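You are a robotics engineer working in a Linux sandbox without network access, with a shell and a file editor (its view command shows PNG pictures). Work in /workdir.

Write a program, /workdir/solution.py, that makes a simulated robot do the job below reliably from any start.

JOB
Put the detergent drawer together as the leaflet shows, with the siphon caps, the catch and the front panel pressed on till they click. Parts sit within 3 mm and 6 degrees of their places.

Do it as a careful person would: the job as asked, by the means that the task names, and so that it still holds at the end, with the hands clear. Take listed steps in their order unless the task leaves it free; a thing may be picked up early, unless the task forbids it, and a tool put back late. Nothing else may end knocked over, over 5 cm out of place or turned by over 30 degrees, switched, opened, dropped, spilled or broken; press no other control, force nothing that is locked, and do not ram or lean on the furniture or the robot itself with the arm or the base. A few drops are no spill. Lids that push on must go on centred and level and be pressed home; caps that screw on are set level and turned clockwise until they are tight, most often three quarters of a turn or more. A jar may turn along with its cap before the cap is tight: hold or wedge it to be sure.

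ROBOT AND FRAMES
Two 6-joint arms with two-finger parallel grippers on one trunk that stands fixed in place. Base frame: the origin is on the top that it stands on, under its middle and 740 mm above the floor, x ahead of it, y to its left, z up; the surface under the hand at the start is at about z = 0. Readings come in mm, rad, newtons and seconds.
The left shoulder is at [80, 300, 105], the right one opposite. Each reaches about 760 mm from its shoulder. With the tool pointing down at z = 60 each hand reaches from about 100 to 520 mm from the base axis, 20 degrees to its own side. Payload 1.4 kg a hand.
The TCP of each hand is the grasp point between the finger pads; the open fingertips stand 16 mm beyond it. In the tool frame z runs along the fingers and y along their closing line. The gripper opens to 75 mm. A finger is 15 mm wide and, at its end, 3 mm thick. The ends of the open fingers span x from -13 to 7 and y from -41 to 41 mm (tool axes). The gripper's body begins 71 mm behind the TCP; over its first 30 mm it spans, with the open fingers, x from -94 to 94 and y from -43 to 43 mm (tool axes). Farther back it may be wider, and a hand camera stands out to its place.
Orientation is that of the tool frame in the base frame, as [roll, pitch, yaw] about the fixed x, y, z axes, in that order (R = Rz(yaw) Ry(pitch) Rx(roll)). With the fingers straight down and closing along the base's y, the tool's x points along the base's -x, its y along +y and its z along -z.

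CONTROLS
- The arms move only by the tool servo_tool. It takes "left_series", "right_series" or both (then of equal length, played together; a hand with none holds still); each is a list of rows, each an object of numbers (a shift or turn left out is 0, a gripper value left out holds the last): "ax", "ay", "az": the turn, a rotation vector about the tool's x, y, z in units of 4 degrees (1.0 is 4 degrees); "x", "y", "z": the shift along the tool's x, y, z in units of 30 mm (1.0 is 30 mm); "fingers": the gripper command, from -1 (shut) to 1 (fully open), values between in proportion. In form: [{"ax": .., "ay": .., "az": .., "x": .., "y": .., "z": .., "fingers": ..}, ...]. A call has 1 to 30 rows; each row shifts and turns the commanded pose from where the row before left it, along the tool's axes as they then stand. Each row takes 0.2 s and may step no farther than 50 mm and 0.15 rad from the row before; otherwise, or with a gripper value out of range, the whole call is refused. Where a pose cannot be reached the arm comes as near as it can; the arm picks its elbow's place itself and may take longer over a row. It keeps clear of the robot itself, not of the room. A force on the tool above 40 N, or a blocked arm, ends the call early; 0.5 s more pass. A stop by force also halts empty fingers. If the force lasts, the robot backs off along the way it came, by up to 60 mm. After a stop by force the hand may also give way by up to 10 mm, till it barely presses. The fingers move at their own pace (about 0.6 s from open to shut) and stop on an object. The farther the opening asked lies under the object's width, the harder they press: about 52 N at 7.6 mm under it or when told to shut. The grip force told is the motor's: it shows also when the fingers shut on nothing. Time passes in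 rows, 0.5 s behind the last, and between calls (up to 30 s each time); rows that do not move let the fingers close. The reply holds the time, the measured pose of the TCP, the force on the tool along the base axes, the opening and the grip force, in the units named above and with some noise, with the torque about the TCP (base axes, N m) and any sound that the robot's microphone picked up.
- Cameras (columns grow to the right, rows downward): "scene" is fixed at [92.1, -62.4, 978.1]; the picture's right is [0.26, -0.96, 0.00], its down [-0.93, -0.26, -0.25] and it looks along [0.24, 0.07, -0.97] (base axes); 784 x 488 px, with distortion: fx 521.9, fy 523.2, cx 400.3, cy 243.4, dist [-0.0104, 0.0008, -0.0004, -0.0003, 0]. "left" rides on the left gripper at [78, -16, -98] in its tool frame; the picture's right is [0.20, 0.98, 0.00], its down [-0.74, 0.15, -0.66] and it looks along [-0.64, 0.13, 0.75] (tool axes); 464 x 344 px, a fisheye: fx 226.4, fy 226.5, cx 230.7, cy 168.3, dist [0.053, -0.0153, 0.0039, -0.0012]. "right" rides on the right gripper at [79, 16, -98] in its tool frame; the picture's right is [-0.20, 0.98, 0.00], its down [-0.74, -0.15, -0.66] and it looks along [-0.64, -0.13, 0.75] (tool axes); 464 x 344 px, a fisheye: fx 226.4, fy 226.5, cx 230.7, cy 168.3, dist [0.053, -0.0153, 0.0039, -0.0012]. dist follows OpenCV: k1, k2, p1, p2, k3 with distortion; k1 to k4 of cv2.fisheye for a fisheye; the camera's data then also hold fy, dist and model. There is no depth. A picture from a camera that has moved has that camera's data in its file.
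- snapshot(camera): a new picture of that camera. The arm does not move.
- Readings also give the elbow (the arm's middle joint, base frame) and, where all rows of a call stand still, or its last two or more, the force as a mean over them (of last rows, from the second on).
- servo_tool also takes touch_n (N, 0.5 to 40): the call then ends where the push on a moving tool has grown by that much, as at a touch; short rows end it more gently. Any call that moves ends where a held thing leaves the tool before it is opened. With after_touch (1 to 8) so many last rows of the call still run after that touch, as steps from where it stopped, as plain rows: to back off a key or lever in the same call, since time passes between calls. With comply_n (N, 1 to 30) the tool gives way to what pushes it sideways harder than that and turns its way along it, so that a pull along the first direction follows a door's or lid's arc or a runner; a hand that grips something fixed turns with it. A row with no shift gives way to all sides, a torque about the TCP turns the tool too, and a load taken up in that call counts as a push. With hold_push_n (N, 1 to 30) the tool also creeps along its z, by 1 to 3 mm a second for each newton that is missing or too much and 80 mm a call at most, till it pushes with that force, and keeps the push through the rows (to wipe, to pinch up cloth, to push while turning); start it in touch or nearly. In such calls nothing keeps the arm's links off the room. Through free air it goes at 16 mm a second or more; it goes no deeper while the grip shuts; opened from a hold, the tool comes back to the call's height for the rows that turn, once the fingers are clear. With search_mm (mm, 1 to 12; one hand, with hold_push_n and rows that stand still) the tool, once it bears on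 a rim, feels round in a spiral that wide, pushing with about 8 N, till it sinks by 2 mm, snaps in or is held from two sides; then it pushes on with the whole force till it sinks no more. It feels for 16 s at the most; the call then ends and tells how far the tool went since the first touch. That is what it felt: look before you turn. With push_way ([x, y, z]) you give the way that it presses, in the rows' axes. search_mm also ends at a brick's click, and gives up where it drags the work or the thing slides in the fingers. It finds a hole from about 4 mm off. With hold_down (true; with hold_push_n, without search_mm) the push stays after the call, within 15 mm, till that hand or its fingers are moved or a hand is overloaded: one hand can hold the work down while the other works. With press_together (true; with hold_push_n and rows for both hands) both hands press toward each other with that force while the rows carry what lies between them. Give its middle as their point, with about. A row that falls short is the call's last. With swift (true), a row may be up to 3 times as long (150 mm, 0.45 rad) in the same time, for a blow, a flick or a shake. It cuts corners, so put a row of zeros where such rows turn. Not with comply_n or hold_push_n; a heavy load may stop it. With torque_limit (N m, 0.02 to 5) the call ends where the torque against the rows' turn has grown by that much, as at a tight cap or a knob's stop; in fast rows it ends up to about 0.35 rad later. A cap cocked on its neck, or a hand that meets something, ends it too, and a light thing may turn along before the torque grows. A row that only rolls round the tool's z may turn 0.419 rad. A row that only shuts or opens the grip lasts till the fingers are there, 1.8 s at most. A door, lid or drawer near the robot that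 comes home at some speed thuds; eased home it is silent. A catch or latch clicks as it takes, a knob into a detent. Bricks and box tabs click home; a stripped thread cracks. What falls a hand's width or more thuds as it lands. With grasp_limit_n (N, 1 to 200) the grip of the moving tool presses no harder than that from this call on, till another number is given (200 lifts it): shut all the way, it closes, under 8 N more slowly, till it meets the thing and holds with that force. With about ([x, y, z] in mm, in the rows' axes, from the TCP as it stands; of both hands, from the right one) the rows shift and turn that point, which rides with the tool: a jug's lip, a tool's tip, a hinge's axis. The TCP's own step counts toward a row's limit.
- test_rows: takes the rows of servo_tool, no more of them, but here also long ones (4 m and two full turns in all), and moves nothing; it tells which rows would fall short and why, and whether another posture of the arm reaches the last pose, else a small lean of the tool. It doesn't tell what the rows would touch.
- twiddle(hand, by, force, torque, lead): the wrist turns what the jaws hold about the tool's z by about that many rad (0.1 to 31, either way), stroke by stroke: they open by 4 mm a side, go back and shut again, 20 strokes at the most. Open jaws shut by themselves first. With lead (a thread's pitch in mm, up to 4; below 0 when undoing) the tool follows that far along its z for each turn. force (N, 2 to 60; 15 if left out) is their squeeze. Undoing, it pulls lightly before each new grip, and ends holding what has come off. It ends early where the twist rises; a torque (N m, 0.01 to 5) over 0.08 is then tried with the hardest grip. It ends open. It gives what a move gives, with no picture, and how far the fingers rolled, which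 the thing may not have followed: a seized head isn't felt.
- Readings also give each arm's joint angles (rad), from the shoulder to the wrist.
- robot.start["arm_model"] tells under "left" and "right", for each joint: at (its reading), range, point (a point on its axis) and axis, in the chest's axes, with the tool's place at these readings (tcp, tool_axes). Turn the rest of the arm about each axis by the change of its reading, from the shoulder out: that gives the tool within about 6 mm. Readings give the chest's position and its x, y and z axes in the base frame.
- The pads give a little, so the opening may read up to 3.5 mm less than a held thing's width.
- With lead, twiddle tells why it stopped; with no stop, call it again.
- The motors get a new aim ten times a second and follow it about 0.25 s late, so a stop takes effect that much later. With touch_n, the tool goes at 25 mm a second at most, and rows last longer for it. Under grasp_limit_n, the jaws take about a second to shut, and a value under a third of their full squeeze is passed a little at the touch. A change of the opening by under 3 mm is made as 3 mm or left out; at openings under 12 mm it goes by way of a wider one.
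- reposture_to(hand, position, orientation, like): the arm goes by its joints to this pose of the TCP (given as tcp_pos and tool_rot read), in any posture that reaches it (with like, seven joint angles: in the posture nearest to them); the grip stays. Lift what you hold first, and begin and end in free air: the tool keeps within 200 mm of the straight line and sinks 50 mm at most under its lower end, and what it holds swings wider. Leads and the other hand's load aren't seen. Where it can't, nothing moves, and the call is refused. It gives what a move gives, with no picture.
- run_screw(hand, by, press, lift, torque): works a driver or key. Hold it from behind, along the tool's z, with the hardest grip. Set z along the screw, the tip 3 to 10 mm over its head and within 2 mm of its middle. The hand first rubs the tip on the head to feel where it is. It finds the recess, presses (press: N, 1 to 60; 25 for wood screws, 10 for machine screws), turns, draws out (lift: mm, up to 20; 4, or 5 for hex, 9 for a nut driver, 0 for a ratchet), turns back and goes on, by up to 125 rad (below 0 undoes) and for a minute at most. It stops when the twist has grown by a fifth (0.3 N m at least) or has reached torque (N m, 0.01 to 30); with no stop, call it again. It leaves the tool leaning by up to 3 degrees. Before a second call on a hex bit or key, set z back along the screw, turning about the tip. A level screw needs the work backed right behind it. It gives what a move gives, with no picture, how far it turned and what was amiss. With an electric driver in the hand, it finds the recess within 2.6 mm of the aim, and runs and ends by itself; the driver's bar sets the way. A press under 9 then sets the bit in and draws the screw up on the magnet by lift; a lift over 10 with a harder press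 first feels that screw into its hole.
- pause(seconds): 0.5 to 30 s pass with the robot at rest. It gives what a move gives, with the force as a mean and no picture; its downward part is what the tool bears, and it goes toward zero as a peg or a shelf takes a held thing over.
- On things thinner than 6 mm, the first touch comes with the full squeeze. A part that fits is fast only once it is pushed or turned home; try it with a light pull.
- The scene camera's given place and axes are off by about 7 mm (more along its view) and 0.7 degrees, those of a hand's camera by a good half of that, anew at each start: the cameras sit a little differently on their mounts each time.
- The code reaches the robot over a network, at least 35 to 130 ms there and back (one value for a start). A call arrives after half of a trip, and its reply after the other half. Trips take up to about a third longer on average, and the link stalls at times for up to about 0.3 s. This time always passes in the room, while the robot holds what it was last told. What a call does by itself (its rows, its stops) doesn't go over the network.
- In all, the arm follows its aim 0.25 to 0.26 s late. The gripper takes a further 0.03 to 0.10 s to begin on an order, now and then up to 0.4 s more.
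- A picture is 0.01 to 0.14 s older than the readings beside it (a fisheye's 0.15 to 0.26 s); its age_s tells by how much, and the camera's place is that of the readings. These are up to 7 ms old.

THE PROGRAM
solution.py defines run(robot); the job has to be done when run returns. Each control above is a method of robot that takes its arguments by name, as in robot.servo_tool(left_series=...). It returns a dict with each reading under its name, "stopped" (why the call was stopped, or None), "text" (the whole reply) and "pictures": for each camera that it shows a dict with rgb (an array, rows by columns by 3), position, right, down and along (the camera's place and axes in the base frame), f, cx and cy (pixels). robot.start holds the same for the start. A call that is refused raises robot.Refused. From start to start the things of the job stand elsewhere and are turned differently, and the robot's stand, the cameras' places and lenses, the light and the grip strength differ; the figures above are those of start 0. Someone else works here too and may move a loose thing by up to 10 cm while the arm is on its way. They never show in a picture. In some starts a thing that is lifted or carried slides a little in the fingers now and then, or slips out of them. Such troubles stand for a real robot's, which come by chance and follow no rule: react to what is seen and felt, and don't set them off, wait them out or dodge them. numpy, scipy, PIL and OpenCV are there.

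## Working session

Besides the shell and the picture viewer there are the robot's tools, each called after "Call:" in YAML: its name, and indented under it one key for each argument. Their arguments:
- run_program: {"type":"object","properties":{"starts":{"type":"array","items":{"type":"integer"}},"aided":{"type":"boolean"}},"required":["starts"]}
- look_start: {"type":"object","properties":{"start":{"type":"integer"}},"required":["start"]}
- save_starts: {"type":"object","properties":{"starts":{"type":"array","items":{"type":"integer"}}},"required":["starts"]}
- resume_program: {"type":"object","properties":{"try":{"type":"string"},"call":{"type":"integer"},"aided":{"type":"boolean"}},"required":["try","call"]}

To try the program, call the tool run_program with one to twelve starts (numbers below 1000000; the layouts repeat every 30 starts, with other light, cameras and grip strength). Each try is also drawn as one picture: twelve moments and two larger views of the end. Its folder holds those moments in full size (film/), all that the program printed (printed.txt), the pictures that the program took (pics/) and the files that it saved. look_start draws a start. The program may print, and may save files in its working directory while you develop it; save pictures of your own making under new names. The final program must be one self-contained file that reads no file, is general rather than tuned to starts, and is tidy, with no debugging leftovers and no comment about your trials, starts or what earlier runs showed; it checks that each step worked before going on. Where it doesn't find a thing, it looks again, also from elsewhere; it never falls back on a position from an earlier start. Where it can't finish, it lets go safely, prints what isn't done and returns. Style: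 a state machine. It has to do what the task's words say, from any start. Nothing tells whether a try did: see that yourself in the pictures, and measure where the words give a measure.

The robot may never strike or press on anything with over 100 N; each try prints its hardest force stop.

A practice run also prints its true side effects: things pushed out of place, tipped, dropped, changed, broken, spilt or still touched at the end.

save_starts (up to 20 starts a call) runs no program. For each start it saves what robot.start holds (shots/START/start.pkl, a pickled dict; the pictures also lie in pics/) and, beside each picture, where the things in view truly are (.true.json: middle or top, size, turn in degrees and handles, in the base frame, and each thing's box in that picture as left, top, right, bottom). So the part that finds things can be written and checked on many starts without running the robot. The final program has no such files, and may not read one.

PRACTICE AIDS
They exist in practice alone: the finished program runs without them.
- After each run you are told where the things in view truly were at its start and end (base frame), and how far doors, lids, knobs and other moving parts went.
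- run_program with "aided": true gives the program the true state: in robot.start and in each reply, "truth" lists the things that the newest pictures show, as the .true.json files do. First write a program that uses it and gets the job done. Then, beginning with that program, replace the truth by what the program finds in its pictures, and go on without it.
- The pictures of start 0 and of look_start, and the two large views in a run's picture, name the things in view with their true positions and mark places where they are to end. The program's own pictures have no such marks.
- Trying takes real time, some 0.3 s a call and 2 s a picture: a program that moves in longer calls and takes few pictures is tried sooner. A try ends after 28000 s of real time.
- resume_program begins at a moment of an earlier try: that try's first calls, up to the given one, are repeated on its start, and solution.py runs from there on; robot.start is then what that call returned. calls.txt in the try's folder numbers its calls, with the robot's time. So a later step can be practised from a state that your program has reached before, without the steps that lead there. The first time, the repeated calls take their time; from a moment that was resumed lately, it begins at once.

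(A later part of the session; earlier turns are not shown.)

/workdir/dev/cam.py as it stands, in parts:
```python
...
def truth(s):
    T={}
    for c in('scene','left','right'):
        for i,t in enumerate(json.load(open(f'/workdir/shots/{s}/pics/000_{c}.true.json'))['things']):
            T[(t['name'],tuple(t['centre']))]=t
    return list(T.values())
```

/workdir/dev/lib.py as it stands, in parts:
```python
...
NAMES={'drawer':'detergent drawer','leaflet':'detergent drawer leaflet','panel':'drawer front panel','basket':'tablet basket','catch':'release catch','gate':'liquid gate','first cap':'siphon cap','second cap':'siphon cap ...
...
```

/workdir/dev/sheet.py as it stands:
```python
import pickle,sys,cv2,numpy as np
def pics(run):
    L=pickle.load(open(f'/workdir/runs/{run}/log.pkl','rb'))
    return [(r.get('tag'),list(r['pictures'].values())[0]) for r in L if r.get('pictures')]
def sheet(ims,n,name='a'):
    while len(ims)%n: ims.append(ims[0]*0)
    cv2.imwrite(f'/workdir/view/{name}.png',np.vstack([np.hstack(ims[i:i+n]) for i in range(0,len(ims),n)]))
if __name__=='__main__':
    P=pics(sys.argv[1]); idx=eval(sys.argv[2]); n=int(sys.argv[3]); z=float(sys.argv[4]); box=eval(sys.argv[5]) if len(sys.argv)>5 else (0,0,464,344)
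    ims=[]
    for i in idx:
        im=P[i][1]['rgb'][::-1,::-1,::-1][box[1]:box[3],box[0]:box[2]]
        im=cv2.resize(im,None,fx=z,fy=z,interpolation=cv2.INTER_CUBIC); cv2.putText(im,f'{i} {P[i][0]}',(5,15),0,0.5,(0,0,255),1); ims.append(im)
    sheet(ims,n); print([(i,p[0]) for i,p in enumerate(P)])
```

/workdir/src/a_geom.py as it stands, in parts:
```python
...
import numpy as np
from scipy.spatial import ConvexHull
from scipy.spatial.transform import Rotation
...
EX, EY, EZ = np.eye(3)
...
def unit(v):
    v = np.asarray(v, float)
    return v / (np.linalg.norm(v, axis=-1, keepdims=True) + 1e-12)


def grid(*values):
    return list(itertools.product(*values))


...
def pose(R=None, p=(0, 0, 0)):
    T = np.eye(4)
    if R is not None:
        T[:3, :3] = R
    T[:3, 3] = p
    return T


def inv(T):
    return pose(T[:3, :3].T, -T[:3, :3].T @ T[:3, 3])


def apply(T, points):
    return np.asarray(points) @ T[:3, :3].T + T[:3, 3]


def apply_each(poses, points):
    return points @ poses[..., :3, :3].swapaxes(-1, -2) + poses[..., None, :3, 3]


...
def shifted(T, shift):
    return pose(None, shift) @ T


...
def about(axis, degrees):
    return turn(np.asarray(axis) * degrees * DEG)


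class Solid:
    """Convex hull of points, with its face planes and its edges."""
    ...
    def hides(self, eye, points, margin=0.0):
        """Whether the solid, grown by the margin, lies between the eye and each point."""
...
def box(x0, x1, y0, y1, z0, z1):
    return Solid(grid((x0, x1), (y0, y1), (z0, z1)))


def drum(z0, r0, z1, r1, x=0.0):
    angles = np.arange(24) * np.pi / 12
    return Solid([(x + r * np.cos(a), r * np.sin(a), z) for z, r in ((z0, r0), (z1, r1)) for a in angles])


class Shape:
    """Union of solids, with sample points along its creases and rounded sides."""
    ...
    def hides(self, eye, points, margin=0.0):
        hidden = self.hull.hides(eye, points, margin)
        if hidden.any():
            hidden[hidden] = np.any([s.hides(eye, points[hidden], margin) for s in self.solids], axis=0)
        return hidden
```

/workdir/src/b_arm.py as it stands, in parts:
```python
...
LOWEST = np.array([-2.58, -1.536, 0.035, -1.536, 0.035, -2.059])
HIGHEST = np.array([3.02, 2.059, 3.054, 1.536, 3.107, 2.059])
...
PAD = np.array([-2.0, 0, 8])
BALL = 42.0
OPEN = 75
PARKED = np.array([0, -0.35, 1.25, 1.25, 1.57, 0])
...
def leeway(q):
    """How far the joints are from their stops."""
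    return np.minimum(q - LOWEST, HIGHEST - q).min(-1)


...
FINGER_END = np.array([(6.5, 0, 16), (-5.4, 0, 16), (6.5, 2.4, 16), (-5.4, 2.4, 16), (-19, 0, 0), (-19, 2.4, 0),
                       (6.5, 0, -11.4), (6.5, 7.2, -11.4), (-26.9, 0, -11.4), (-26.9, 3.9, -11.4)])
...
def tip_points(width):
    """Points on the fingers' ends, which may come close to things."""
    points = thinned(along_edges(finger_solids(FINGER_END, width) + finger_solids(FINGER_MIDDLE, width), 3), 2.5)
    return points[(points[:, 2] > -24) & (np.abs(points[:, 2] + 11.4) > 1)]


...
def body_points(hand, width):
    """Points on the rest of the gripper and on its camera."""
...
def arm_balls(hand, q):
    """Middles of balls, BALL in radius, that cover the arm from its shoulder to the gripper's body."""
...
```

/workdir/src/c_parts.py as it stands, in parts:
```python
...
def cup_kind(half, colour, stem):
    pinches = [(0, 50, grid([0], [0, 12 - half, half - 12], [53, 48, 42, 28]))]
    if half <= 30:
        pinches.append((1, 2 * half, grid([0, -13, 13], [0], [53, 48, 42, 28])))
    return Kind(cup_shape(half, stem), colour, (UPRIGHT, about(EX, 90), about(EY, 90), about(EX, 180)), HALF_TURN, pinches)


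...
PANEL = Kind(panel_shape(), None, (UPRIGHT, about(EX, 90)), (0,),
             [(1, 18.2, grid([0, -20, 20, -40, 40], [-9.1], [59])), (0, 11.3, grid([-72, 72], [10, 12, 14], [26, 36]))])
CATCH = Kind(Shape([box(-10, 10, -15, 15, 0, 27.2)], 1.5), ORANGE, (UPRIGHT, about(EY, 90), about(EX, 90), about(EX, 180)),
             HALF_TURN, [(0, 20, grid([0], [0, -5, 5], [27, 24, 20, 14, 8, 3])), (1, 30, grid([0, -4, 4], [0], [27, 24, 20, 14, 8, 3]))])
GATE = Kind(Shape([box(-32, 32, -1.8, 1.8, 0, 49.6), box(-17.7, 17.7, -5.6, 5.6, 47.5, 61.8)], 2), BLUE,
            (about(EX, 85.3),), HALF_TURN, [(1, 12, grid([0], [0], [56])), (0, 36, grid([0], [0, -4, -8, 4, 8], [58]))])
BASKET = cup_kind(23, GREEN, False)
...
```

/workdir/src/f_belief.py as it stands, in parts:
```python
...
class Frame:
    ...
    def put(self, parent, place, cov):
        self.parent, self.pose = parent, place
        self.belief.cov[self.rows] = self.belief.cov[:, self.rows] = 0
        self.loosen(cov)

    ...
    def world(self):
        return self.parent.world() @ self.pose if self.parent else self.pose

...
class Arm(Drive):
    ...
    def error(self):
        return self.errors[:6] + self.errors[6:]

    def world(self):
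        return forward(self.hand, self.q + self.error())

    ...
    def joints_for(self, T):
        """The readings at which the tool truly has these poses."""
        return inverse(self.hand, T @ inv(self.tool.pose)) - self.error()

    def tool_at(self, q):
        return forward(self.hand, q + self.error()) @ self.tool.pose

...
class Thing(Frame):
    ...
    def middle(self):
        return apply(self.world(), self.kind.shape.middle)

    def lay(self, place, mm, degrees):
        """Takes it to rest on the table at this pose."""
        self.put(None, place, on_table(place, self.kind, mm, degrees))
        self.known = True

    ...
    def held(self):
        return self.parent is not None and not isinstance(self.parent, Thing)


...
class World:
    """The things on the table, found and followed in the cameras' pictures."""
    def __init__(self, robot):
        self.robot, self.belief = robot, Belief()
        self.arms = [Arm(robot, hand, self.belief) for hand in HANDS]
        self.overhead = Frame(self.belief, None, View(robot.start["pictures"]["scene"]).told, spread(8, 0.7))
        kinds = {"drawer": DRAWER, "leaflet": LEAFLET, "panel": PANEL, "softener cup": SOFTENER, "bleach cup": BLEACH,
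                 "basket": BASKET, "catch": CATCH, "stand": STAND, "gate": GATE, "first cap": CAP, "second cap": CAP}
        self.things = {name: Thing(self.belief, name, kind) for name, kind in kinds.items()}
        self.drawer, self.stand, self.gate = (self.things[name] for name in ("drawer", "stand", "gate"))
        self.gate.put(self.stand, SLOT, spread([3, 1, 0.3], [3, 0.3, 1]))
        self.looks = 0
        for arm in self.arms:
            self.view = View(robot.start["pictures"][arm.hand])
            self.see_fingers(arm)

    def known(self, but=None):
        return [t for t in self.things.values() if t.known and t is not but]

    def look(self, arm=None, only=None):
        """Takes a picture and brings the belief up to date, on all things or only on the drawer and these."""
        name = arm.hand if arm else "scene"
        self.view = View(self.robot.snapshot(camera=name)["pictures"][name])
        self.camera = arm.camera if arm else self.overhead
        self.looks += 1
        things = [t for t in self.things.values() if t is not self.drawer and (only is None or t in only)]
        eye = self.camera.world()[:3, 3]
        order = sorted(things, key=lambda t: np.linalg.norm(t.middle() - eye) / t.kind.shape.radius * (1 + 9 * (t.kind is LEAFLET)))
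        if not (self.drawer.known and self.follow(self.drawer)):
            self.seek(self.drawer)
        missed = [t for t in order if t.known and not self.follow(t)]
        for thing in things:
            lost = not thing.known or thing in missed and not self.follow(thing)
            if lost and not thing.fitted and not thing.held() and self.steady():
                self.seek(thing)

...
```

```bash
cd /workdir; cat > src/g_plan.py <<'E'
# ---------------------------------------------------------------- planning

TALLEST = 72.0
FIXTURES = Shape([drum(0, 58, 40, 58), drum(0, 32, 900, 32)]
                 + [s for y in (-300, 300) for s in (box(10, 110, y - 50, y + 50, 0, 140), box(20, 100, y - 105, y + 105, 0, 12))], 500)
AROUND_LEAFLET = Shape([Solid([(x, y, z) for x in (-222, 222) for y, z in ((-8, 0), (136, 272), (150, 272), (200, 0))])], 500)
ANY_LEAFLET = Shape([Solid([(x, y, z) for y in (-560, 520) for x, z in ((440, 0), (580, 270), (820, 270), (820, 0))])], 500)


class Room:
    """Height map of all that stands on the table, and the place that the other arm takes."""

    CORNER, SIZE = np.array([-260, -920]), np.array([1200, 1840])

    def __init__(self, world, without=None):
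        self.world, self.maps, self.clouds = world, {}, {}
        self.heights = np.zeros(self.SIZE, np.uint16)
        shapes = [(FIXTURES, np.eye(4))] + [(ANY_LEAFLET, np.eye(4))] * (not world.things["leaflet"].known)
        shapes += [(AROUND_LEAFLET if t.kind is LEAFLET else t.kind.shape, t.world()) for t in world.known(without) if not t.held()]
        for shape, T in shapes:
            for solid in shape.solids:
                self.add(solid, T)

    def add(self, solid, T):
        corners = apply(T, solid.corners)[:, :2] - self.CORNER
        low, high = (np.clip(c, 0, self.SIZE).astype(int) for c in (corners.min(0) - 1, corners.max(0) + 2))
        x, y = (np.arange(low[k], high[k], dtype=np.float32) + self.CORNER[k] + 0.5 for k in range(2))
        top, bottom = np.full((len(x), len(y)), 999, np.float32), np.full((len(x), len(y)), -99, np.float32)
        for a, b, c, d in (solid.planes @ inv(T)).astype(np.float32):
            level = (0.3 - d - a * x[:, None] - b * y) / (c if abs(c) > 1e-4 else 1e-4)
            top, bottom = (np.minimum(top, level), bottom) if c > -1e-4 else (top, np.maximum(bottom, level))
        patch = self.heights[low[0]:high[0], low[1]:high[1]]
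        patch[:] = np.maximum(patch, np.where(top > bottom, top, 0).clip(0, 999))

    def gap(self, points, radius, floor=0):
        """For each set of points, its least height above all that is within the radius."""
        cell = 1 if radius < 8 else 4
        if radius not in self.maps:
            heights = self.heights if cell == 1 else cv2.dilate(self.heights, np.ones((4, 4), np.uint8), anchor=(0, 0))[::4, ::4]
            size = 2 * (radius // cell) + 1
            self.maps[radius] = cv2.dilate(heights, cv2.getStructuringElement(cv2.MORPH_ELLIPSE, (size, size)))
        index = np.clip((points[..., :2] - self.CORNER) // cell, 0, self.SIZE // cell - 1).astype(int)
        return (points[..., 2] - np.maximum(self.maps[radius][index[..., 0], index[..., 1]], floor)).min(-1)

    def near_gap(self, arm, q, width, load=None):
        """Above zero where postures leave the few mm that slow and watched moves need."""
        T = arm.tool_at(q)
        gaps = [self.gap(apply_each(T, tip_points(width)), 2) - 1.8, self.gap(apply_each(T, body_points(arm.hand, width)), 8) - 6,
                self.gap(arm_balls(arm.hand, q + arm.error())[..., 3:, :], 48) - BALL - 4]
        return np.min(gaps + ([] if load is None else [self.gap(apply_each(T, load), 2) - 1]), axis=0)

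    def far_gap(self, arm, q, width, load=None):
        """Above zero where postures leave room for brisk moves, even if loose things have been shifted."""
        points = np.vstack([tip_points(width)[::4], body_points(arm.hand, width)] + ([] if load is None else [load]))
        return np.minimum(self.gap(apply_each(arm.tool_at(q), points), 20, TALLEST) - 14,
                          self.gap(arm_balls(arm.hand, q + arm.error())[..., 3:, :], 60, TALLEST) - BALL - 14)

    def clear_of_robot(self, arm, q, other=True):
        """Whether postures keep the hand off its own arm, and the arm off the other one."""
        hand, balls = self.cloud(arm, q)
        own = np.linalg.norm(hand[:, ::3, None] - balls[:, None, :9], axis=-1).min((1, 2)) > BALL + 12
        if other:
            other = self.world.other(arm)
            far_hand, far_balls = (points[0] for points in self.cloud(other, other.q[None]))
            for points, radius in ((far_hand, 5), (far_balls, BALL)):
                tree = cKDTree(points)
                own &= (tree.query(hand[:, ::3])[0].min(1) > radius + 45) & (tree.query(balls)[0].min(1) > radius + BALL + 40)
        return own

    def cloud(self, arm, q):
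        points = [tip_points(OPEN)[::12], body_points(arm.hand, OPEN)] + [p for p in [self.world.load(arm)] if p is not None]
        return apply_each(arm.tool_at(q), np.vstack(points)), arm_balls(arm.hand, q + arm.error())


@functools.lru_cache(None)
def grasps(kind):
    """The ways to grip a kind of thing: tool poses in its frame, widths, and what speaks against each."""
    pad = np.array([(x, 0, z) for x, z in grid(np.arange(-19.5, 6, 1.5), np.arange(-7.25, 16, 1.5)) if x > -19 + 0.85 * z])
    found = []
    for axis, width, points in kind.pinches:
        closing = np.eye(3)[axis]
        hand = np.vstack([tip_points(round(width + 2)), body_points("left", round(width + 2)), body_points("right", 0)[-30:]])
        for point, side, angle in grid(points, (1, -1), range(0, 360, 15)):
            along = about(closing, angle) @ -EZ
            R = np.array([np.cross(side * closing, along), side * closing, along]).T
            G = pose(R, point - R @ PAD)
            touched = [pad[kind.shape.distance(apply(G, pad + s * (width / 2 - 1.2) * EY)) < 0] for s in (-1, 1)]
            area = min(len(t) for t in touched) * 1.5 ** 2
            if area > 25 and kind.shape.distance(apply(G, hand)).min() > 0.5:
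                aside = np.linalg.norm((apply(G, np.vstack(touched).mean(0)) - kind.shape.middle)[:2] * (1 - closing[:2]))
                found.append((G, round(width), 80 / min(area, 250) + 0.05 * min(aside, 40)))
    return tuple(np.array(column) for column in zip(*found))


class Station:
    """A place where an arm takes or leaves a thing, coming straight down by the stroke."""

    def __init__(self, arm, grasp, width, place, stroke, cost):
        self.arm, self.grasp, self.width, self.place, self.stroke, self.cost = arm, grasp, width, place, stroke, cost


def station_costs(room, arm, tools, widths, strokes):
    """What speaks against each tool pose as the lower end of a stroke; endless if it can't be done."""
    cost = np.full(len(tools), np.inf)
    i = np.flatnonzero(tools[:, 2, 2] < -0.15)
    low = arm.joints_for(tools[i])
    high = arm.joints_for(tools[i] + np.multiply.outer(strokes[i], pose(None, EZ) - np.eye(4)))
    slack = np.minimum(leeway(low), leeway(high))
    reached = (slack > 0.1) & (np.abs(high - low).max(1) < 1)
    i, low, slack = i[reached], low[reached], slack[reached]
    for width in np.unique(widths[i]):
        k = np.flatnonzero(widths[i] == width)
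        k = k[room.near_gap(arm, low[k], width + 8) > 0]
        T = tools[i[k]]
        tips = [room.gap(apply_each(T, tip_points(w)), r) for w, r in ((width + 8, 2), (min(width + 14, OPEN), 4))]
        body = room.gap(apply_each(T, body_points(arm.hand, width + 8)), 16)
        view = T[:, 2, :3] @ arm.camera.pose[:3, 2]
        cost[i[k]] = (2 * (1 + T[:, 2, 2]) + (1 + view) + 5 * np.maximum(0.35 - slack[k], 0) + 2 * np.maximum(0.9 - low[k, 2], 0)
                      + 0.3 * np.clip(4.5 - tips[0], 0, 3) + 0.1 * np.clip(3 - tips[1], 0, 5) + 0.08 * np.clip(16 - body, 0, 10))
    return cost


def over_turns(room, arm, kind, places, chosen, stroke=None):
    """For places and chosen grasps: the least cost among the thing's turns, the pose that has it, and the strokes."""
    poses, widths, _ = (column[chosen] for column in grasps(kind))
    turned = np.asarray(places)[:, None] @ np.array(kind.turns)
    tools = turned[:, None] @ poses[None, :, None]
    top = apply_each(turned[:, 0], kind.shape.hull.corners)[..., 2].max(-1)[:, None, None]
    lowest = apply_each(tools, FINGER_END[:2])[..., 2].min(-1)
    strokes = np.maximum(top + 10 - lowest, 22) if stroke is None else np.full(tools.shape[:3], stroke)
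    widths = np.broadcast_to(widths[:, None], tools.shape[:3])
    costs = station_costs(room, arm, tools.reshape(-1, 4, 4), widths.ravel(), strokes.ravel()).reshape(tools.shape[:3])
    best = costs.argmin(2)
    return costs.min(2), turned[np.arange(len(turned))[:, None], best], np.take_along_axis(strokes, best[..., None], 2)[..., 0]


def plan_move(world, thing, home, stroke, rng, doubt):
    """A station to take a thing at and one to leave it at: its home, or a place from which a new grip gets it there.

    Doubt shakes the costs, so that another try goes another way.
    """
    kind, around, without = thing.kind, Room(world), Room(world, thing)
    poses, widths, flaws = grasps(kind)
    everyone = np.arange(len(poses))
    flaws = flaws + doubt * rng.random(len(flaws))
    takes = [over_turns(around, arm, kind, [thing.world()], everyone, stroke if thing.parent else None) for arm in world.arms]
    fits = [over_turns(without, arm, kind, [home], everyone, stroke) for arm in world.arms]
    plans = []

    def station(arm, k, result, index):
        cost, place, length = (column[index] for column in result)
        return Station(arm, poses[k], widths[k], place, length, cost)

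    for arm, take, fit in zip(world.arms, takes, fits):
        total = take[0][0] + 1.5 * (fit[0][0] + flaws)
        k = total.argmin()
        plans.append((total[k], station(arm, k, take, (0, k)), station(arm, k, fit, (0, k)), True))
    if min(plan[0] for plan in plans) > 6:
        rest = kind.rests[0]
        places = np.array([pose(about(EZ, yaw), (x, y, 0)) @ rest for x, y in grid(range(180, 461, 40), range(-520, 521, 40))
                           for yaw in range(0, 360 // len(kind.turns), 15)])
        places = places[without.gap(apply_each(places, kind.surface), 32) > -0.5]
        detour = np.linalg.norm(places[:, :2, 3] - thing.middle()[:2], axis=1) + np.linalg.norm(places[:, :2, 3] - home[:2, 3], axis=1)
        near = np.argsort(detour + 600 * rng.random(len(places)))[:240]
        places, onward = places[near], np.full(len(near), np.inf)
        for arm, fit in zip(world.arms, fits):
            chosen = some_of_the_best(fit[0][0] + flaws, poses)
            if len(chosen):
                costs = over_turns(without, arm, kind, places, chosen)[0] + 1.5 * (fit[0][0] + flaws)[chosen]
                onward = np.minimum(onward, costs.min(1))
        for arm, take in zip(world.arms, takes):
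            chosen = some_of_the_best(take[0][0] + flaws, poses)
            if len(chosen) and len(places) and kind is not GATE:
                leave = over_turns(without, arm, kind, places, chosen)
                total = 0.6 * (leave[0] + (take[0][0] + flaws)[chosen]) + (onward + detour[near] / 1000 + 2)[:, None]
                p, c = np.unravel_index(total.argmin(), total.shape)
                plans.append((total[p, c], station(arm, chosen[c], take, (0, chosen[c])), station(arm, chosen[c], leave, (p, c)), False))
    best = min(plans, key=lambda plan: plan[0])
    return best[1:] if np.isfinite(best[0]) else None


def some_of_the_best(costs, poses):
    """The cheapest grasp of each direction, for the best few directions."""
    order = np.argsort(costs)[:np.isfinite(costs).sum()]
    return order[np.sort(np.unique(poses[order, :3, :3].round(2).reshape(-1, 9) + 0.0, axis=0, return_index=True)[1])][:14]


def raised(q, angle):
    return q - angle * np.eye(6)[1]


def route(room, arm, goal, width, rng):
    """Joint angles that lead from the arm's posture to the goal, or None."""
    load, start = room.world.load(arm), arm.q
    ends = arm.tool_at(np.array([start, goal]))[:, :3, 3]
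    allowed = min(room.near_gap(arm, np.array([start, goal]), width, load).min() - 1, 0)

    def free(a, b):
        q = np.linspace(a, b, int(np.abs(b - a) @ [25, 25, 20, 14, 10, 7]) + 3)[1:]
        close = np.linalg.norm(arm.tool_at(q)[:, None, :2, 3] - ends[:, :2], axis=2).min(1) < 35
        gaps = np.where(close, room.near_gap(arm, q, width, load) - allowed, room.far_gap(arm, q, width, load))
        return (gaps > 0).all() and room.clear_of_robot(arm, q[close == 0]).all()

    lifts = [[raised(end, a) for a in (0, 0.08, 0.16, 0.25, 0.4, 0.6) if leeway(raised(end, a)) > 0.05] for end in (start, goal)]
    ups, downs = ([q for q in lifted if free(end, q)] or [end] for lifted, end in zip(lifts, (start, goal)))
    for a, b in sorted(grid(ups, downs), key=lambda pair: -pair[0][1] - pair[1][1]):
        if free(a, b):
            return [a, b, goal]
    a, b = ups[-1], downs[-1]
    for i in range(60):
        share = rng.uniform(0.2, 1, 6) * [0, 1, 1, 1, 1, 0.5]
        first, second = (np.clip(q + share * (PARKED - q) + rng.normal(size=6) * i / 200, LOWEST + 0.1, HIGHEST - 0.1) for q in (a, b))
        if free(a, first) and free(first, second) and free(second, b):
            return [a, first, second, b, goal]
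    return None


def viewpoints(room, arm, points, distances, rng, judge):
    """Postures from which an arm's camera sees these points, the best first; judge rates the ways of looking."""
    count, target = 5000, points.mean(0)
    rays = unit(rng.normal(size=(count, 3)))
    rays[:, 2] = -np.abs(rays[:, 2])
    distance = rng.uniform(*distances, count)
    across = unit(np.cross(rays, rng.normal(size=(count, 3))))
    aside = Rotation.from_euler("xy", np.c_[rng.uniform(-26, -16, count), rng.uniform(-22, 22, count)], degrees=True)
    cameras = np.tile(np.eye(4), (count, 1, 1))
    cameras[:, :3, :3] = np.stack([across, np.cross(rays, across), rays], -1) @ aside.as_matrix()
    cameras[:, :3, 3] = target - rays * distance[:, None]
    q = arm.joints_for(cameras @ inv(arm.camera.pose))
    costs = judge(rays) + distance / 200 + 0.1 * np.abs(q - arm.q).max(1)
    i = np.flatnonzero(leeway(q) > 0.15)
    i = i[room.far_gap(arm, q[i], OPEN) > 0]
    i = i[np.argsort(costs[i])][:150]
    i = i[room.clear_of_robot(arm, q[i])][:30]
    screens = room.world.other(arm).screens(3) + [(t.kind.shape, t.world(), -0.3) for t in room.world.known()]
    for k in i:
        hidden = np.any([shape.hides(apply(inv(T), cameras[k, :3, 3]), apply(inv(T), points), margin)
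                         for shape, T, margin in screens], axis=0)
        costs[k] += 5 * hidden.mean()
    return [(costs[k], q[k]) for k in i[np.argsort(costs[i])][:4]]


E
sed -i 's/^from scipy.spatial import ConvexHull$/from scipy.spatial import ConvexHull, cKDTree/' src/a_geom.py
python3 - <<'E'
p='/workdir/src/f_belief.py'; s=open(p).read()
s=s.replace('''    def look(self, arm=None, only=None):''','''    def other(self, arm):
        return self.arms[arm is self.arms[0]]

    def load(self, arm):
        """Points on what an arm holds, in the tool's frame."""
        return next((apply(t.pose, t.kind.surface) for t in self.things.values() if t.parent is arm.tool), None)

    def look(self, arm=None, only=None):''')
open(p,'w').write(s)
E
cat > dev/truthw.py <<'E'
"a World filled from the true poses of a layout"
from lib import *
from cam import truth,start
def true_pose(kind,x):
    if kind is LEAFLET: R=about(EZ,x['yaw']); return pose(R,np.r_[x['centre'][:2],0]-R@[0,96,0])
    if kind is GATE: R=about(EZ,x['yaw']); return pose(R,np.r_[x['centre'][:2],6])
    rest=kind.rests[1 if x['tilt']>45 else 0]
    return pose(about(EZ,x['yaw']),np.r_[x['centre'][:2],0])@rest
def layout(s):
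    TR=truth(s); out={}
    for n,kind in {"drawer": DRAWER, "leaflet": LEAFLET, "panel": PANEL, "softener cup": SOFTENER, "bleach cup": BLEACH,"basket": BASKET, "catch": CATCH, "gate": GATE, "first cap": CAP, "second cap": CAP}.items():
        c=[x for x in TR if x['name']==NAMES.get(n,n)]
        if n=='second cap': c=c[1:]
        if c: out[n]=true_pose(kind,c[0])
    if 'gate' in out: out['stand']=shifted(out['gate'],[0,0,-6])
    return out
def make(s):
    class R: start=globals()['start'](s)
    W=World(R())
    for n,T in layout(s).items():
        if n=='gate': W.gate.known=True
        else: W.things[n].lay(T,1,1)
    return W
E
cat > dev/q1.py <<'E'
from truthw import *
STEPS=[('panel','drawer',(0,-121,0),46),('catch','drawer',(36.45,92.2,30),16),('gate','drawer',(-29.5,65.3,3),43),('basket','drawer',(-29.5,-76.5,3),43),('bleach cup','drawer',(36.5,26.7,3),43),('softener cup','drawer',(36.5,-61.5,3),43),('first cap','bleach cup',(0,0,3),55),('second cap','softener cup',(0,0,3),55)]
t=time.time()
for k in(PANEL,CATCH,GATE,BASKET,BLEACH,SOFTENER,CAP): print(len(grasps(k)[0]),end=' ')
print(round(time.time()-t,1))
rng=np.random.default_rng(0)
def tl(st): T=st.place@st.grasp; return '%+d'%round(np.degrees(np.arccos(-T[2,2]))*np.sign(T[2,0]+1e-9))
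for s in eval(sys.argv[1]):
    W=make(s); line=f'{s}: '; t=time.time()
    for a in W.arms: a.q=PARKED+[-.6,0,0,0,0,0]
    for n,host,p,e in STEPS:
        th=W.things[n]; H=W.things[host]
        if not th.known or not H.known: line+=n[:4]+'? '; continue
        line+=n[:4]+':'
        for i in range(3):
            pl=plan_move(W,th,H.world()@pose(None,p),e+12,rng,0)
            if pl is None: line+='NONE'; break
            a,b,d=pl; line+=f"{a.arm.hand[0]}{a.width}({tl(a)},{a.cost:.1f}>{tl(b)},{b.cost:.1f})"
            if d: break
            th.lay(b.place,1,1)
        th.put(H,pose(None,p),0); line+=' '
    print(line,round(time.time()-t),flush=True)
E
cd dev; timeout 550 python3 q1.py 'range(30)'
```

```text
188 1728 126 1152 1152 568 56 2.0
0: pane:NONE catc:r30(+15,0.8>+15,1.9) gate:r12(-30,1.6>-30,0.9) bask:l50(+0,0.2>+0,1.6) blea:l60(-30,0.9>-30,0.9)l50(+0,0.2>+0,2.0) soft:r50(-30,1.7>-30,0.9)r50(+0,0.2>+0,2.0) firs:r16(+30,0.6>+30,0.4) seco:r16(-41,1.3>+45,0.6)  1
1: pane:NONE catc:NONE gate:r12(-30,2.1>-30,1.0) bask:l46(-30,1.1>-30,0.9)l50(+0,0.2>+0,2.1) blea:NONE soft:r50(+0,0.2>+0,2.3) firs:NONE seco:NONE  4
2: pane:NONE catc:NONE gate:r12(-45,1.6>-45,1.5) bask:l50(+0,1.2>+0,1.6) blea:l60(+0,0.2>+0,2.3) soft:l50(-30,0.9>-30,0.9)l50(+0,0.2>+0,1.8) firs:r16(-41,2.1>+45,1.3) seco:r16(-41,1.3>+45,1.2)  1
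3: pane:NONE catc:r30(+30,1.2>+30,1.0) gate:r12(+15,1.0>+15,1.4) bask:l46(-15,1.2>-15,0.5)l50(+0,0.2>+0,1.7) blea:l50(+0,0.2>+0,2.3) soft:r50(+0,0.2>+0,2.2) firs:r16(-41,1.9>+45,0.6) seco:NONE  2
4: pane:NONE catc:NONE gate:r12(-30,1.3>-30,0.9) bask:l46(+45,1.1>+45,2.3) blea:NONE soft:r50(+0,0.2>+0,2.2) firs:r16(+26,0.7>-60,2.2) seco:r16(+30,0.6>+30,0.4)  1
5: pane:NONE catc:l20(+0,1.7>+0,1.6) gate:r12(-30,1.1>-30,0.9) bask:l50(+0,0.4>+0,1.6) blea:l60(+0,0.4>+0,2.0) soft:l50(+0,1.0>+0,1.7) firs:l16(+30,0.6>+30,0.3) seco:r16(+30,0.6>+30,0.5)  1
6: pane:NONE catc:l30(+15,1.3>+15,0.9) gate:r12(-45,1.6>-45,1.5) bask:l50(-15,0.8>-15,0.5)l50(+0,0.2>+0,1.6) blea:l60(+0,0.5>+0,1.7) soft:r50(+30,1.8>+30,0.3)l50(+0,0.3>+0,1.7) firs:l16(+30,0.6>+30,0.3) seco:NONE  2
7: pane:NONE catc:NONE gate:r12(-30,1.3>-30,0.9) bask:l46(+0,0.2>+0,1.6) blea:l60(+0,1.4>+0,1.9) soft:r50(-30,1.0>-30,0.9)l50(+0,0.2>+0,1.7) firs:l16(+30,1.0>+30,0.4) seco:r16(+30,0.7>+30,1.0)  1
8: pane:NONE catc:NONE gate:r12(-30,0.9>-30,1.5) bask:NONE blea:r60(+0,0.3>+0,1.7) soft:r50(+0,0.2>+0,1.8) firs:r16(-41,1.4>+45,0.6) seco:NONE  2
9: pane:NONE catc:r30(+0,0.3>+0,0.2)r30(+45,0.6>+45,2.3) gate:r12(-15,1.4>-15,1.3) bask:l50(+0,0.5>+0,2.0) blea:l60(+15,0.2>+15,0.2)r50(+0,1.3>+0,2.3) soft:l50(-45,1.5>-45,1.5)r50(+0,0.5>+0,2.0) firs:r16(+30,0.6>+30,0.3) seco:r16(+30,0.6>+30,0.5)  2
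10: pane:NONE catc:NONE gate:r12(-30,2.1>-30,0.9) bask:l46(+0,0.6>+0,1.7) blea:l60(-15,1.1>-15,0.5)l50(+0,0.2>+0,2.3) soft:r50(+0,0.2>+0,1.9) firs:r16(-15,0.6>-15,0.7) seco:r16(-41,1.3>+45,0.6)  1
11: pane:NONE catc:r30(+15,0.2>+15,0.2)r30(+30,0.3>+30,2.6) gate:r12(-30,2.1>-30,1.1) bask:l50(+0,0.6>+0,2.0) blea:l60(-15,0.5>-15,0.5)r60(+45,1.5>+45,2.6) soft:r50(-30,0.9>-30,0.9)r50(+0,0.3>+0,2.2) firs:r16(+30,0.6>+30,0.7) seco:r16(-15,0.8>-15,0.5)  2
12: pane:NONE catc:NONE gate:l12(-30,1.5>-30,1.0) bask:l46(+0,1.0>+0,1.7) blea:l50(-30,0.9>-30,0.9)l60(+0,0.2>+0,1.9) soft:l50(+0,0.4>+0,1.6) firs:l16(+30,0.7>+30,0.3) seco:l16(-41,1.3>+45,1.3)  1
13: pane:NONE catc:NONE gate:r12(-15,1.4>-15,0.5) bask:NONE blea:l50(+0,0.3>+0,0.2)l60(+45,0.6>+45,2.5) soft:NONE firs:NONE seco:r16(+30,0.6>+30,1.1)  3
14: pane:NONE catc:NONE gate:r12(+30,1.3>+30,1.4) bask:l50(+0,0.3>+0,2.3) blea:l50(-30,0.9>-30,0.9)r60(+45,0.7>+45,1.6) soft:r50(+0,0.6>+0,2.3) firs:r16(+30,0.6>+30,0.7) seco:r16(-41,2.2>+45,0.9)  1
15: pane:NONE catc:NONE gate:r12(-45,1.6>-45,1.5) bask:l50(+0,0.2>+0,1.6) blea:l60(+0,1.5>+0,1.9) soft:r50(-30,1.1>-30,0.9)l50(+0,0.2>+0,1.6) firs:l16(+30,1.4>+30,0.3) seco:l16(-41,2.5>+45,1.4)  2
16: pane:NONE catc:NONE gate:l12(-30,0.9>-30,1.8) bask:l46(+0,0.4>+0,1.6) blea:l50(+0,0.6>+0,2.2) soft:r50(-30,1.0>-30,0.9)l50(+0,0.3>+0,1.7) firs:r16(-41,1.3>+45,1.5) seco:l16(+30,0.9>+30,0.3)  1
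17: pane:NONE catc:r20(+0,0.8>+0,1.1) gate:r12(-15,1.1>-15,0.7) bask:l50(+0,0.2>+0,1.7) blea:l60(+0,0.7>+0,1.9) soft:r50(+0,0.2>+0,2.0) firs:l16(-26,1.9>+60,1.1)l16(+30,0.6>+30,0.3) seco:r16(+30,0.6>+30,0.3)  2
18: pane:NONE catc:r30(+0,0.6>+0,1.5) gate:r12(-15,1.4>-15,0.5) bask:l46(+0,0.4>+0,0.2)r46(+45,1.0>+45,3.8) blea:NONE soft:NONE firs:r16(+30,1.4>+30,0.6) seco:r16(+30,0.6>+30,1.1)  2
19: pane:NONE catc:l30(+15,1.2>+15,2.0) gate:r12(-30,2.1>-30,0.9) bask:l46(+0,0.3>+0,1.8) blea:NONE soft:r50(+0,0.3>+0,2.3) firs:r16(+45,1.1>+45,0.6) seco:NONE  2
20: pane:NONE catc:NONE gate:r12(+30,0.5>+30,1.4) bask:l46(+0,0.5>+0,1.7) blea:l60(-15,0.8>-15,0.5)l50(+0,0.2>+0,2.2) soft:NONE firs:r16(+45,0.8>+45,0.9) seco:l16(+30,1.0>+30,0.4)  1
21: pane:NONE catc:NONE gate:r12(-30,2.1>-30,0.9) bask:l50(-30,0.9>-30,0.9)l50(+0,0.2>+0,1.9) blea:r50(-30,0.9>-30,0.9)r60(+0,0.2>+0,2.3) soft:r50(+15,0.9>+15,0.2)r50(+0,0.2>+0,1.9) firs:NONE seco:r16(+30,0.6>+30,0.3)  3
22: pane:NONE catc:NONE gate:r12(-30,1.8>-30,0.9) bask:l46(+0,0.2>+0,1.6) blea:l60(+0,0.2>+0,2.0) soft:r50(+0,0.2>+0,2.1) firs:r16(-41,1.3>+45,1.1) seco:r16(+30,0.6>+30,0.7)  1
23: pane:NONE catc:r20(-15,0.5>-15,0.5)l20(+30,0.3>+30,1.4) gate:r12(+30,1.3>+30,1.4) bask:l46(+0,0.5>+0,2.2) blea:l50(-15,0.5>-15,0.5)r60(+45,0.7>+45,1.9) soft:r50(-30,0.9>-30,0.9)r50(+0,0.3>+0,2.3) firs:r16(+26,1.3>-60,2.2) seco:r16(+30,0.6>+30,0.4)  3
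24: pane:NONE catc:r30(+30,0.3>+30,2.0) gate:r12(-30,2.1>-30,0.9) bask:l50(+0,0.2>+0,1.9) blea:l60(-30,0.9>-30,0.9)r60(+0,0.2>+0,2.3) soft:r50(+0,0.4>+0,1.8) firs:r16(-41,1.5>+45,0.6) seco:r16(+30,0.8>+30,0.3)  1
25: pane:NONE catc:r30(-45,3.0>+45,2.0) gate:r12(-30,2.1>-30,0.9) bask:l46(-15,0.8>-15,0.5)l50(+0,0.2>+0,2.1) blea:l60(-15,0.5>-15,0.5)r60(+45,0.9>+45,2.5) soft:r50(+0,0.4>+0,2.0) firs:r16(+30,0.6>+30,0.6) seco:r16(+30,1.4>+30,0.3)  2
26: pane:NONE catc:l20(-15,0.5>-15,0.5)l30(+0,0.2>+0,1.4) gate:r12(-30,1.1>-30,0.9) bask:l50(+0,1.3>+0,1.6) blea:l50(+0,0.2>+0,1.9) soft:r50(+0,0.3>+0,1.9) firs:r16(-26,1.6>+60,1.1)l16(+30,0.6>+30,0.4) seco:NONE  4
27: pane:NONE catc:NONE gate:r12(-30,2.1>-30,0.9) bask:l50(-30,0.9>-30,0.9)l50(+0,0.2>+0,2.1) blea:NONE soft:r50(+0,0.2>+0,2.2) firs:r16(+30,0.6>+30,0.6) seco:NONE  3
28: pane:NONE catc:r30(+0,0.5>+0,0.2)l30(+30,0.3>+30,1.9) gate:r12(-45,2.0>-45,1.5) bask:l46(+0,0.2>+0,1.7) blea:NONE soft:r50(+15,0.9>+15,0.3)l50(+0,0.6>+0,2.0) firs:l16(+30,1.0>+30,0.5) seco:r16(-41,1.4>+45,0.6)  1
29: pane:NONE catc:r30(+15,0.2>+15,2.1) gate:r12(-30,2.1>-30,0.9) bask:l50(+0,0.3>+0,2.1) blea:l50(+0,0.2>+0,0.2)r60(+45,0.7>+45,3.4) soft:r50(+15,1.0>+15,0.2)r50(+0,0.2>+0,2.0) firs:r16(+30,1.2>+30,0.5) seco:r16(+30,0.7>+30,0.5)  1
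```

```bash
cd /workdir/dev; cat > q2.py <<'E'
from truthw import *
STEPS=[('panel','drawer',(0,-121,0),46),('catch','drawer',(36.45,92.2,30),16),('gate','drawer',(-29.5,65.3,3),43),('basket','drawer',(-29.5,-76.5,3),43),('bleach cup','drawer',(36.5,26.7,3),43),('softener cup','drawer',(36.5,-61.5,3),43),('first cap','bleach cup',(0,0,3),55),('second cap','softener cup',(0,0,3),55)]
rng=np.random.default_rng(0)
for s in eval(sys.argv[1]):
    W=make(s)
    for a in W.arms: a.q=PARKED+[-.6,0,0,0,0,0]
    for n,host,p,e in STEPS:
        th=W.things[n]; H=W.things[host]; home=H.world()@pose(None,p)
        if th.known and plan_move(W,th,home,e+12,rng,0) is None:
            ev=np.arange(len(grasps(th.kind)[0]))
            tk=[over_turns(Room(W),a,th.kind,[th.world()],ev)[0][0] for a in W.arms]; ft=[over_turns(Room(W,th),a,th.kind,[home],ev,e+12)[0][0] for a in W.arms]
            print(s,n,th.middle().round(),'lying'*(abs(th.world()[2,2])<.5),'takes',[int(np.isfinite(t).sum()) for t in tk],'fits',[int(np.isfinite(t).sum()) for t in ft],home[:3,3].round())
        th.put(H,pose(None,p),0)
E
timeout 550 python3 q2.py 'range(14)'; python3 - <<'E'
from lib import *
P,w,f=grasps(PANEL)
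for G,a,b in zip(P,w,f):
    if G[:3,1].sum()>0 and G[0,3]>=-5 and (a<15 or abs(G[0,3])<10): print(a,apply(G,PAD),G[:3,2],round(b,2))
E
```

```text
11 [72. 10. 26.] [0. 0. 1.] 1.29
11 [72. 10. 26.] [ 0. -1.  0.] 1.42
11 [72. 10. 26.] [ 0.   -0.97 -0.26] 1.45
11 [72. 10. 26.] [ 0.   -0.87 -0.5 ] 1.23
11 [72. 10. 26.] [ 0.   -0.71 -0.71] 1.21
11 [72. 10. 36.] [0. 0. 1.] 1.29
11 [72. 10. 36.] [ 0. -1.  0.] 1.43
11 [72. 10. 36.] [ 0.   -0.97 -0.26] 1.54
11 [72. 10. 36.] [ 0.   -0.87 -0.5 ] 1.45
11 [72. 10. 36.] [ 0.   -0.71 -0.71] 1.54
11 [72. 12. 26.] [0. 0. 1.] 1.34
11 [72. 12. 26.] [ 0.   -0.26  0.97] 1.47
11 [72. 12. 26.] [ 0.   -0.5   0.87] 1.77
11 [72. 12. 26.] [ 0.   -0.87  0.5 ] 1.89
11 [72. 12. 26.] [ 0.   -0.97  0.26] 1.89
11 [72. 12. 26.] [ 0. -1.  0.] 1.89
11 [72. 12. 26.] [ 0.   -0.97 -0.26] 1.64
11 [72. 12. 26.] [ 0.   -0.87 -0.5 ] 1.45
11 [72. 12. 26.] [ 0.   -0.71 -0.71] 1.29
11 [72. 12. 36.] [0. 0. 1.] 1.34
11 [72. 12. 36.] [ 0.   -0.26  0.97] 1.47
11 [72. 12. 36.] [ 0.   -0.5   0.87] 1.77
11 [72. 12. 36.] [ 0.   -0.87  0.5 ] 1.89
11 [72. 12. 36.] [ 0.   -0.97  0.26] 1.89
11 [72. 12. 36.] [ 0. -1.  0.] 1.89
11 [72. 12. 36.] [ 0.   -0.97 -0.26] 1.67
11 [72. 12. 36.] [ 0.   -0.87 -0.5 ] 1.56
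11 [72. 12. 36.] [ 0.   -0.71 -0.71] 1.69
11 [72. 14. 26.] [0. 0. 1.] 1.72
11 [72. 14. 26.] [ 0.   -0.26  0.97] 1.99
11 [72. 14. 26.] [ 0.   -0.5   0.87] 2.39
11 [72. 14. 26.] [ 0.   -0.71  0.71] 2.57
11 [72. 14. 26.] [ 0.   -0.87  0.5 ] 2.22
11 [72. 14. 26.] [ 0.   -0.97  0.26] 2.15
11 [72. 14. 26.] [ 0. -1.  0.] 2.04
11 [72. 14. 26.] [ 0.   -0.97 -0.26] 2.17
11 [72. 14. 26.] [ 0.   -0.87 -0.5 ] 2.05
11 [72. 14. 26.] [ 0.   -0.71 -0.71] 1.43
11 [72. 14. 26.] [ 0.   -0.5  -0.87] 1.3
11 [72. 14. 36.] [0. 0. 1.] 1.72
11 [72. 14. 36.] [ 0.   -0.26  0.97] 1.99
11 [72. 14. 36.] [ 0.   -0.5   0.87] 2.39
11 [72. 14. 36.] [ 0.   -0.71  0.71] 2.57
11 [72. 14. 36.] [ 0.   -0.87  0.5 ] 2.22
11 [72. 14. 36.] [ 0.   -0.97  0.26] 2.15
11 [72. 14. 36.] [ 0. -1.  0.] 2.04
11 [72. 14. 36.] [ 0.   -0.97 -0.26] 2.17
11 [72. 14. 36.] [ 0.   -0.87 -0.5 ] 2.11
11 [72. 14. 36.] [ 0.   -0.71 -0.71] 1.78
11 [72. 14. 36.] [ 0.   -0.5  -0.87] 1.83Traceback (most recent call last):
  File "/workdir/dev/q2.py", line 12, in <module>
    print(s,n,th.middle().round(),'lying'*(abs(th.world()[2,2])<.5),'takes',[int(np.isfinite(t).sum()) for t in tk],'fits',[int(np.isfinite(t).sum()) for t in ft],home[:3,3].round())
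                                  ~~~~~~~^^~~~~~~~~~~~~~~~~~~~~~~~~
TypeError: can't multiply sequence by non-int of type 'numpy.bool'
```

```bash
cd /workdir/dev; sed -i "s/'lying'\*(abs(th.world()\[2,2\])<.5)/'lying'*int(abs(th.world()[2,2])<.5)/" q2.py; python3 - <<'E'
p='/workdir/src/c_parts.py'; s=open(p).read()
s=s.replace("[53, 48, 42, 28]","[59, 57, 55, 48, 36]").replace("[-9.1], [59])","[-9.1], [62, 64, 66])").replace("[27, 24, 20, 14, 8, 3]","[31, 29, 27, 22, 14, 8, 3]")
s=s.replace("grid([0], [0], [56]))","grid([0], [0], [58, 60, 62]))").replace("[0, -4, -8, 4, 8], [58])","[0, -4, -8, 4, 8], [58, 61])")
open(p,'w').write(s)
E
timeout 550 python3 q2.py 'range(30)'
```

```text
1 panel [304. 233.  14.] lying takes [36, 12] fits [51, 48] [251.   9.   0.]
1 first cap [ 333. -229.   14.] lying takes [0, 6] fits [20, 32] [397. -35.   6.]
1 second cap [ 541. -116.   14.] lying takes [0, 0] fits [32, 34] [309. -30.   6.]
2 panel [224. 270.  14.] lying takes [31, 0] fits [84, 39] [221. 124.   0.]
2 catch [424.   6.  10.] lying takes [40, 40] fits [114, 32] [434.  88.  30.]
3 panel [246. 224.  14.] lying takes [39, 18] fits [48, 59] [196. -25.   0.]
3 second cap [529. -91.  14.] lying takes [0, 0] fits [26, 38] [264. -41.   6.]
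4 catch [510. -20.  10.] lying takes [0, 4] fits [110, 56] [433.  11.  30.]
5 panel [321. 316.  14.] lying takes [36, 0] fits [29, 25] [161. 110.   0.]
6 second cap [541. 114.  14.] lying takes [0, 0] fits [36, 22] [264. 167.   6.]
7 panel [219. 373.  14.] lying takes [34, 0] fits [106, 30] [228. 175.   0.]
7 catch [402. -60.  10.] lying takes [42, 102] fits [128, 62] [406.  52.  30.]
8 basket [546. -98.  28.]  takes [0, 0] fits [4, 158] [ 288. -258.    3.]
8 second cap [ 473. -448.   34.]  takes [0, 0] fits [0, 38] [ 290. -326.    6.]
10 catch [452. -52.  10.] lying takes [0, 14] fits [66, 54] [362.  16.  30.]
11 panel [266. 251.  14.] lying takes [30, 0] fits [50, 50] [241.   2.   0.]
12 panel [207. 377.  14.] lying takes [27, 0] fits [83, 23] [195. 163.   0.]
12 catch [320.  51.  10.] lying takes [38, 66] fits [150, 14] [409. 134.  30.]
13 catch [ 411. -154.   10.] lying takes [0, 50] fits [108, 154] [288.  21.  30.]
13 first cap [ 172. -248.   14.] lying takes [0, 0] fits [32, 32] [353.  13.   6.]
14 catch [ 369. -124.   10.] lying takes [0, 42] fits [38, 60] [489. -12.  30.]
15 panel [315. 368.  14.] lying takes [57, 0] fits [85, 33] [195. 170.   0.]
15 catch [487. 168.  10.] lying takes [96, 0] fits [148, 30] [402. 108.  30.]
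16 panel [238. 435.  14.] lying takes [56, 0] fits [101, 24] [239. 200.   0.]
16 catch [408.  -6.  10.] lying takes [18, 84] fits [126, 12] [449. 149.  30.]
18 panel [200. 181.  14.] lying takes [56, 12] fits [28, 31] [478. -40.   0.]
19 second cap [ 463. -230.   14.] lying takes [0, 6] fits [32, 32] [294.   4.   6.]
20 panel [346. 279.  14.] lying takes [71, 0] fits [56, 55] [217.  44.   0.]
20 softener cup [ 579. -204.   28.]  takes [0, 0] fits [88, 46] [287.  35.   3.]
21 catch [ 355. -129.   10.] lying takes [0, 68] fits [40, 66] [415. -54.  30.]
21 first cap [ 302. -204.   14.] lying takes [0, 8] fits [26, 32] [350. -49.   6.]
22 catch [ 303. -134.   10.] lying takes [14, 56] fits [130, 120] [365. -20.  30.]
26 panel [335. 287.  14.] lying takes [65, 0] fits [45, 43] [126.  79.   0.]
26 second cap [482. -18.  14.] lying takes [0, 0] fits [38, 34] [186.  43.   6.]
27 catch [ 371. -125.   10.] lying takes [4, 100] fits [40, 84] [452. -36.  30.]
27 second cap [ 360. -235.   14.] lying takes [0, 6] fits [32, 38] [298. -37.   6.]
```

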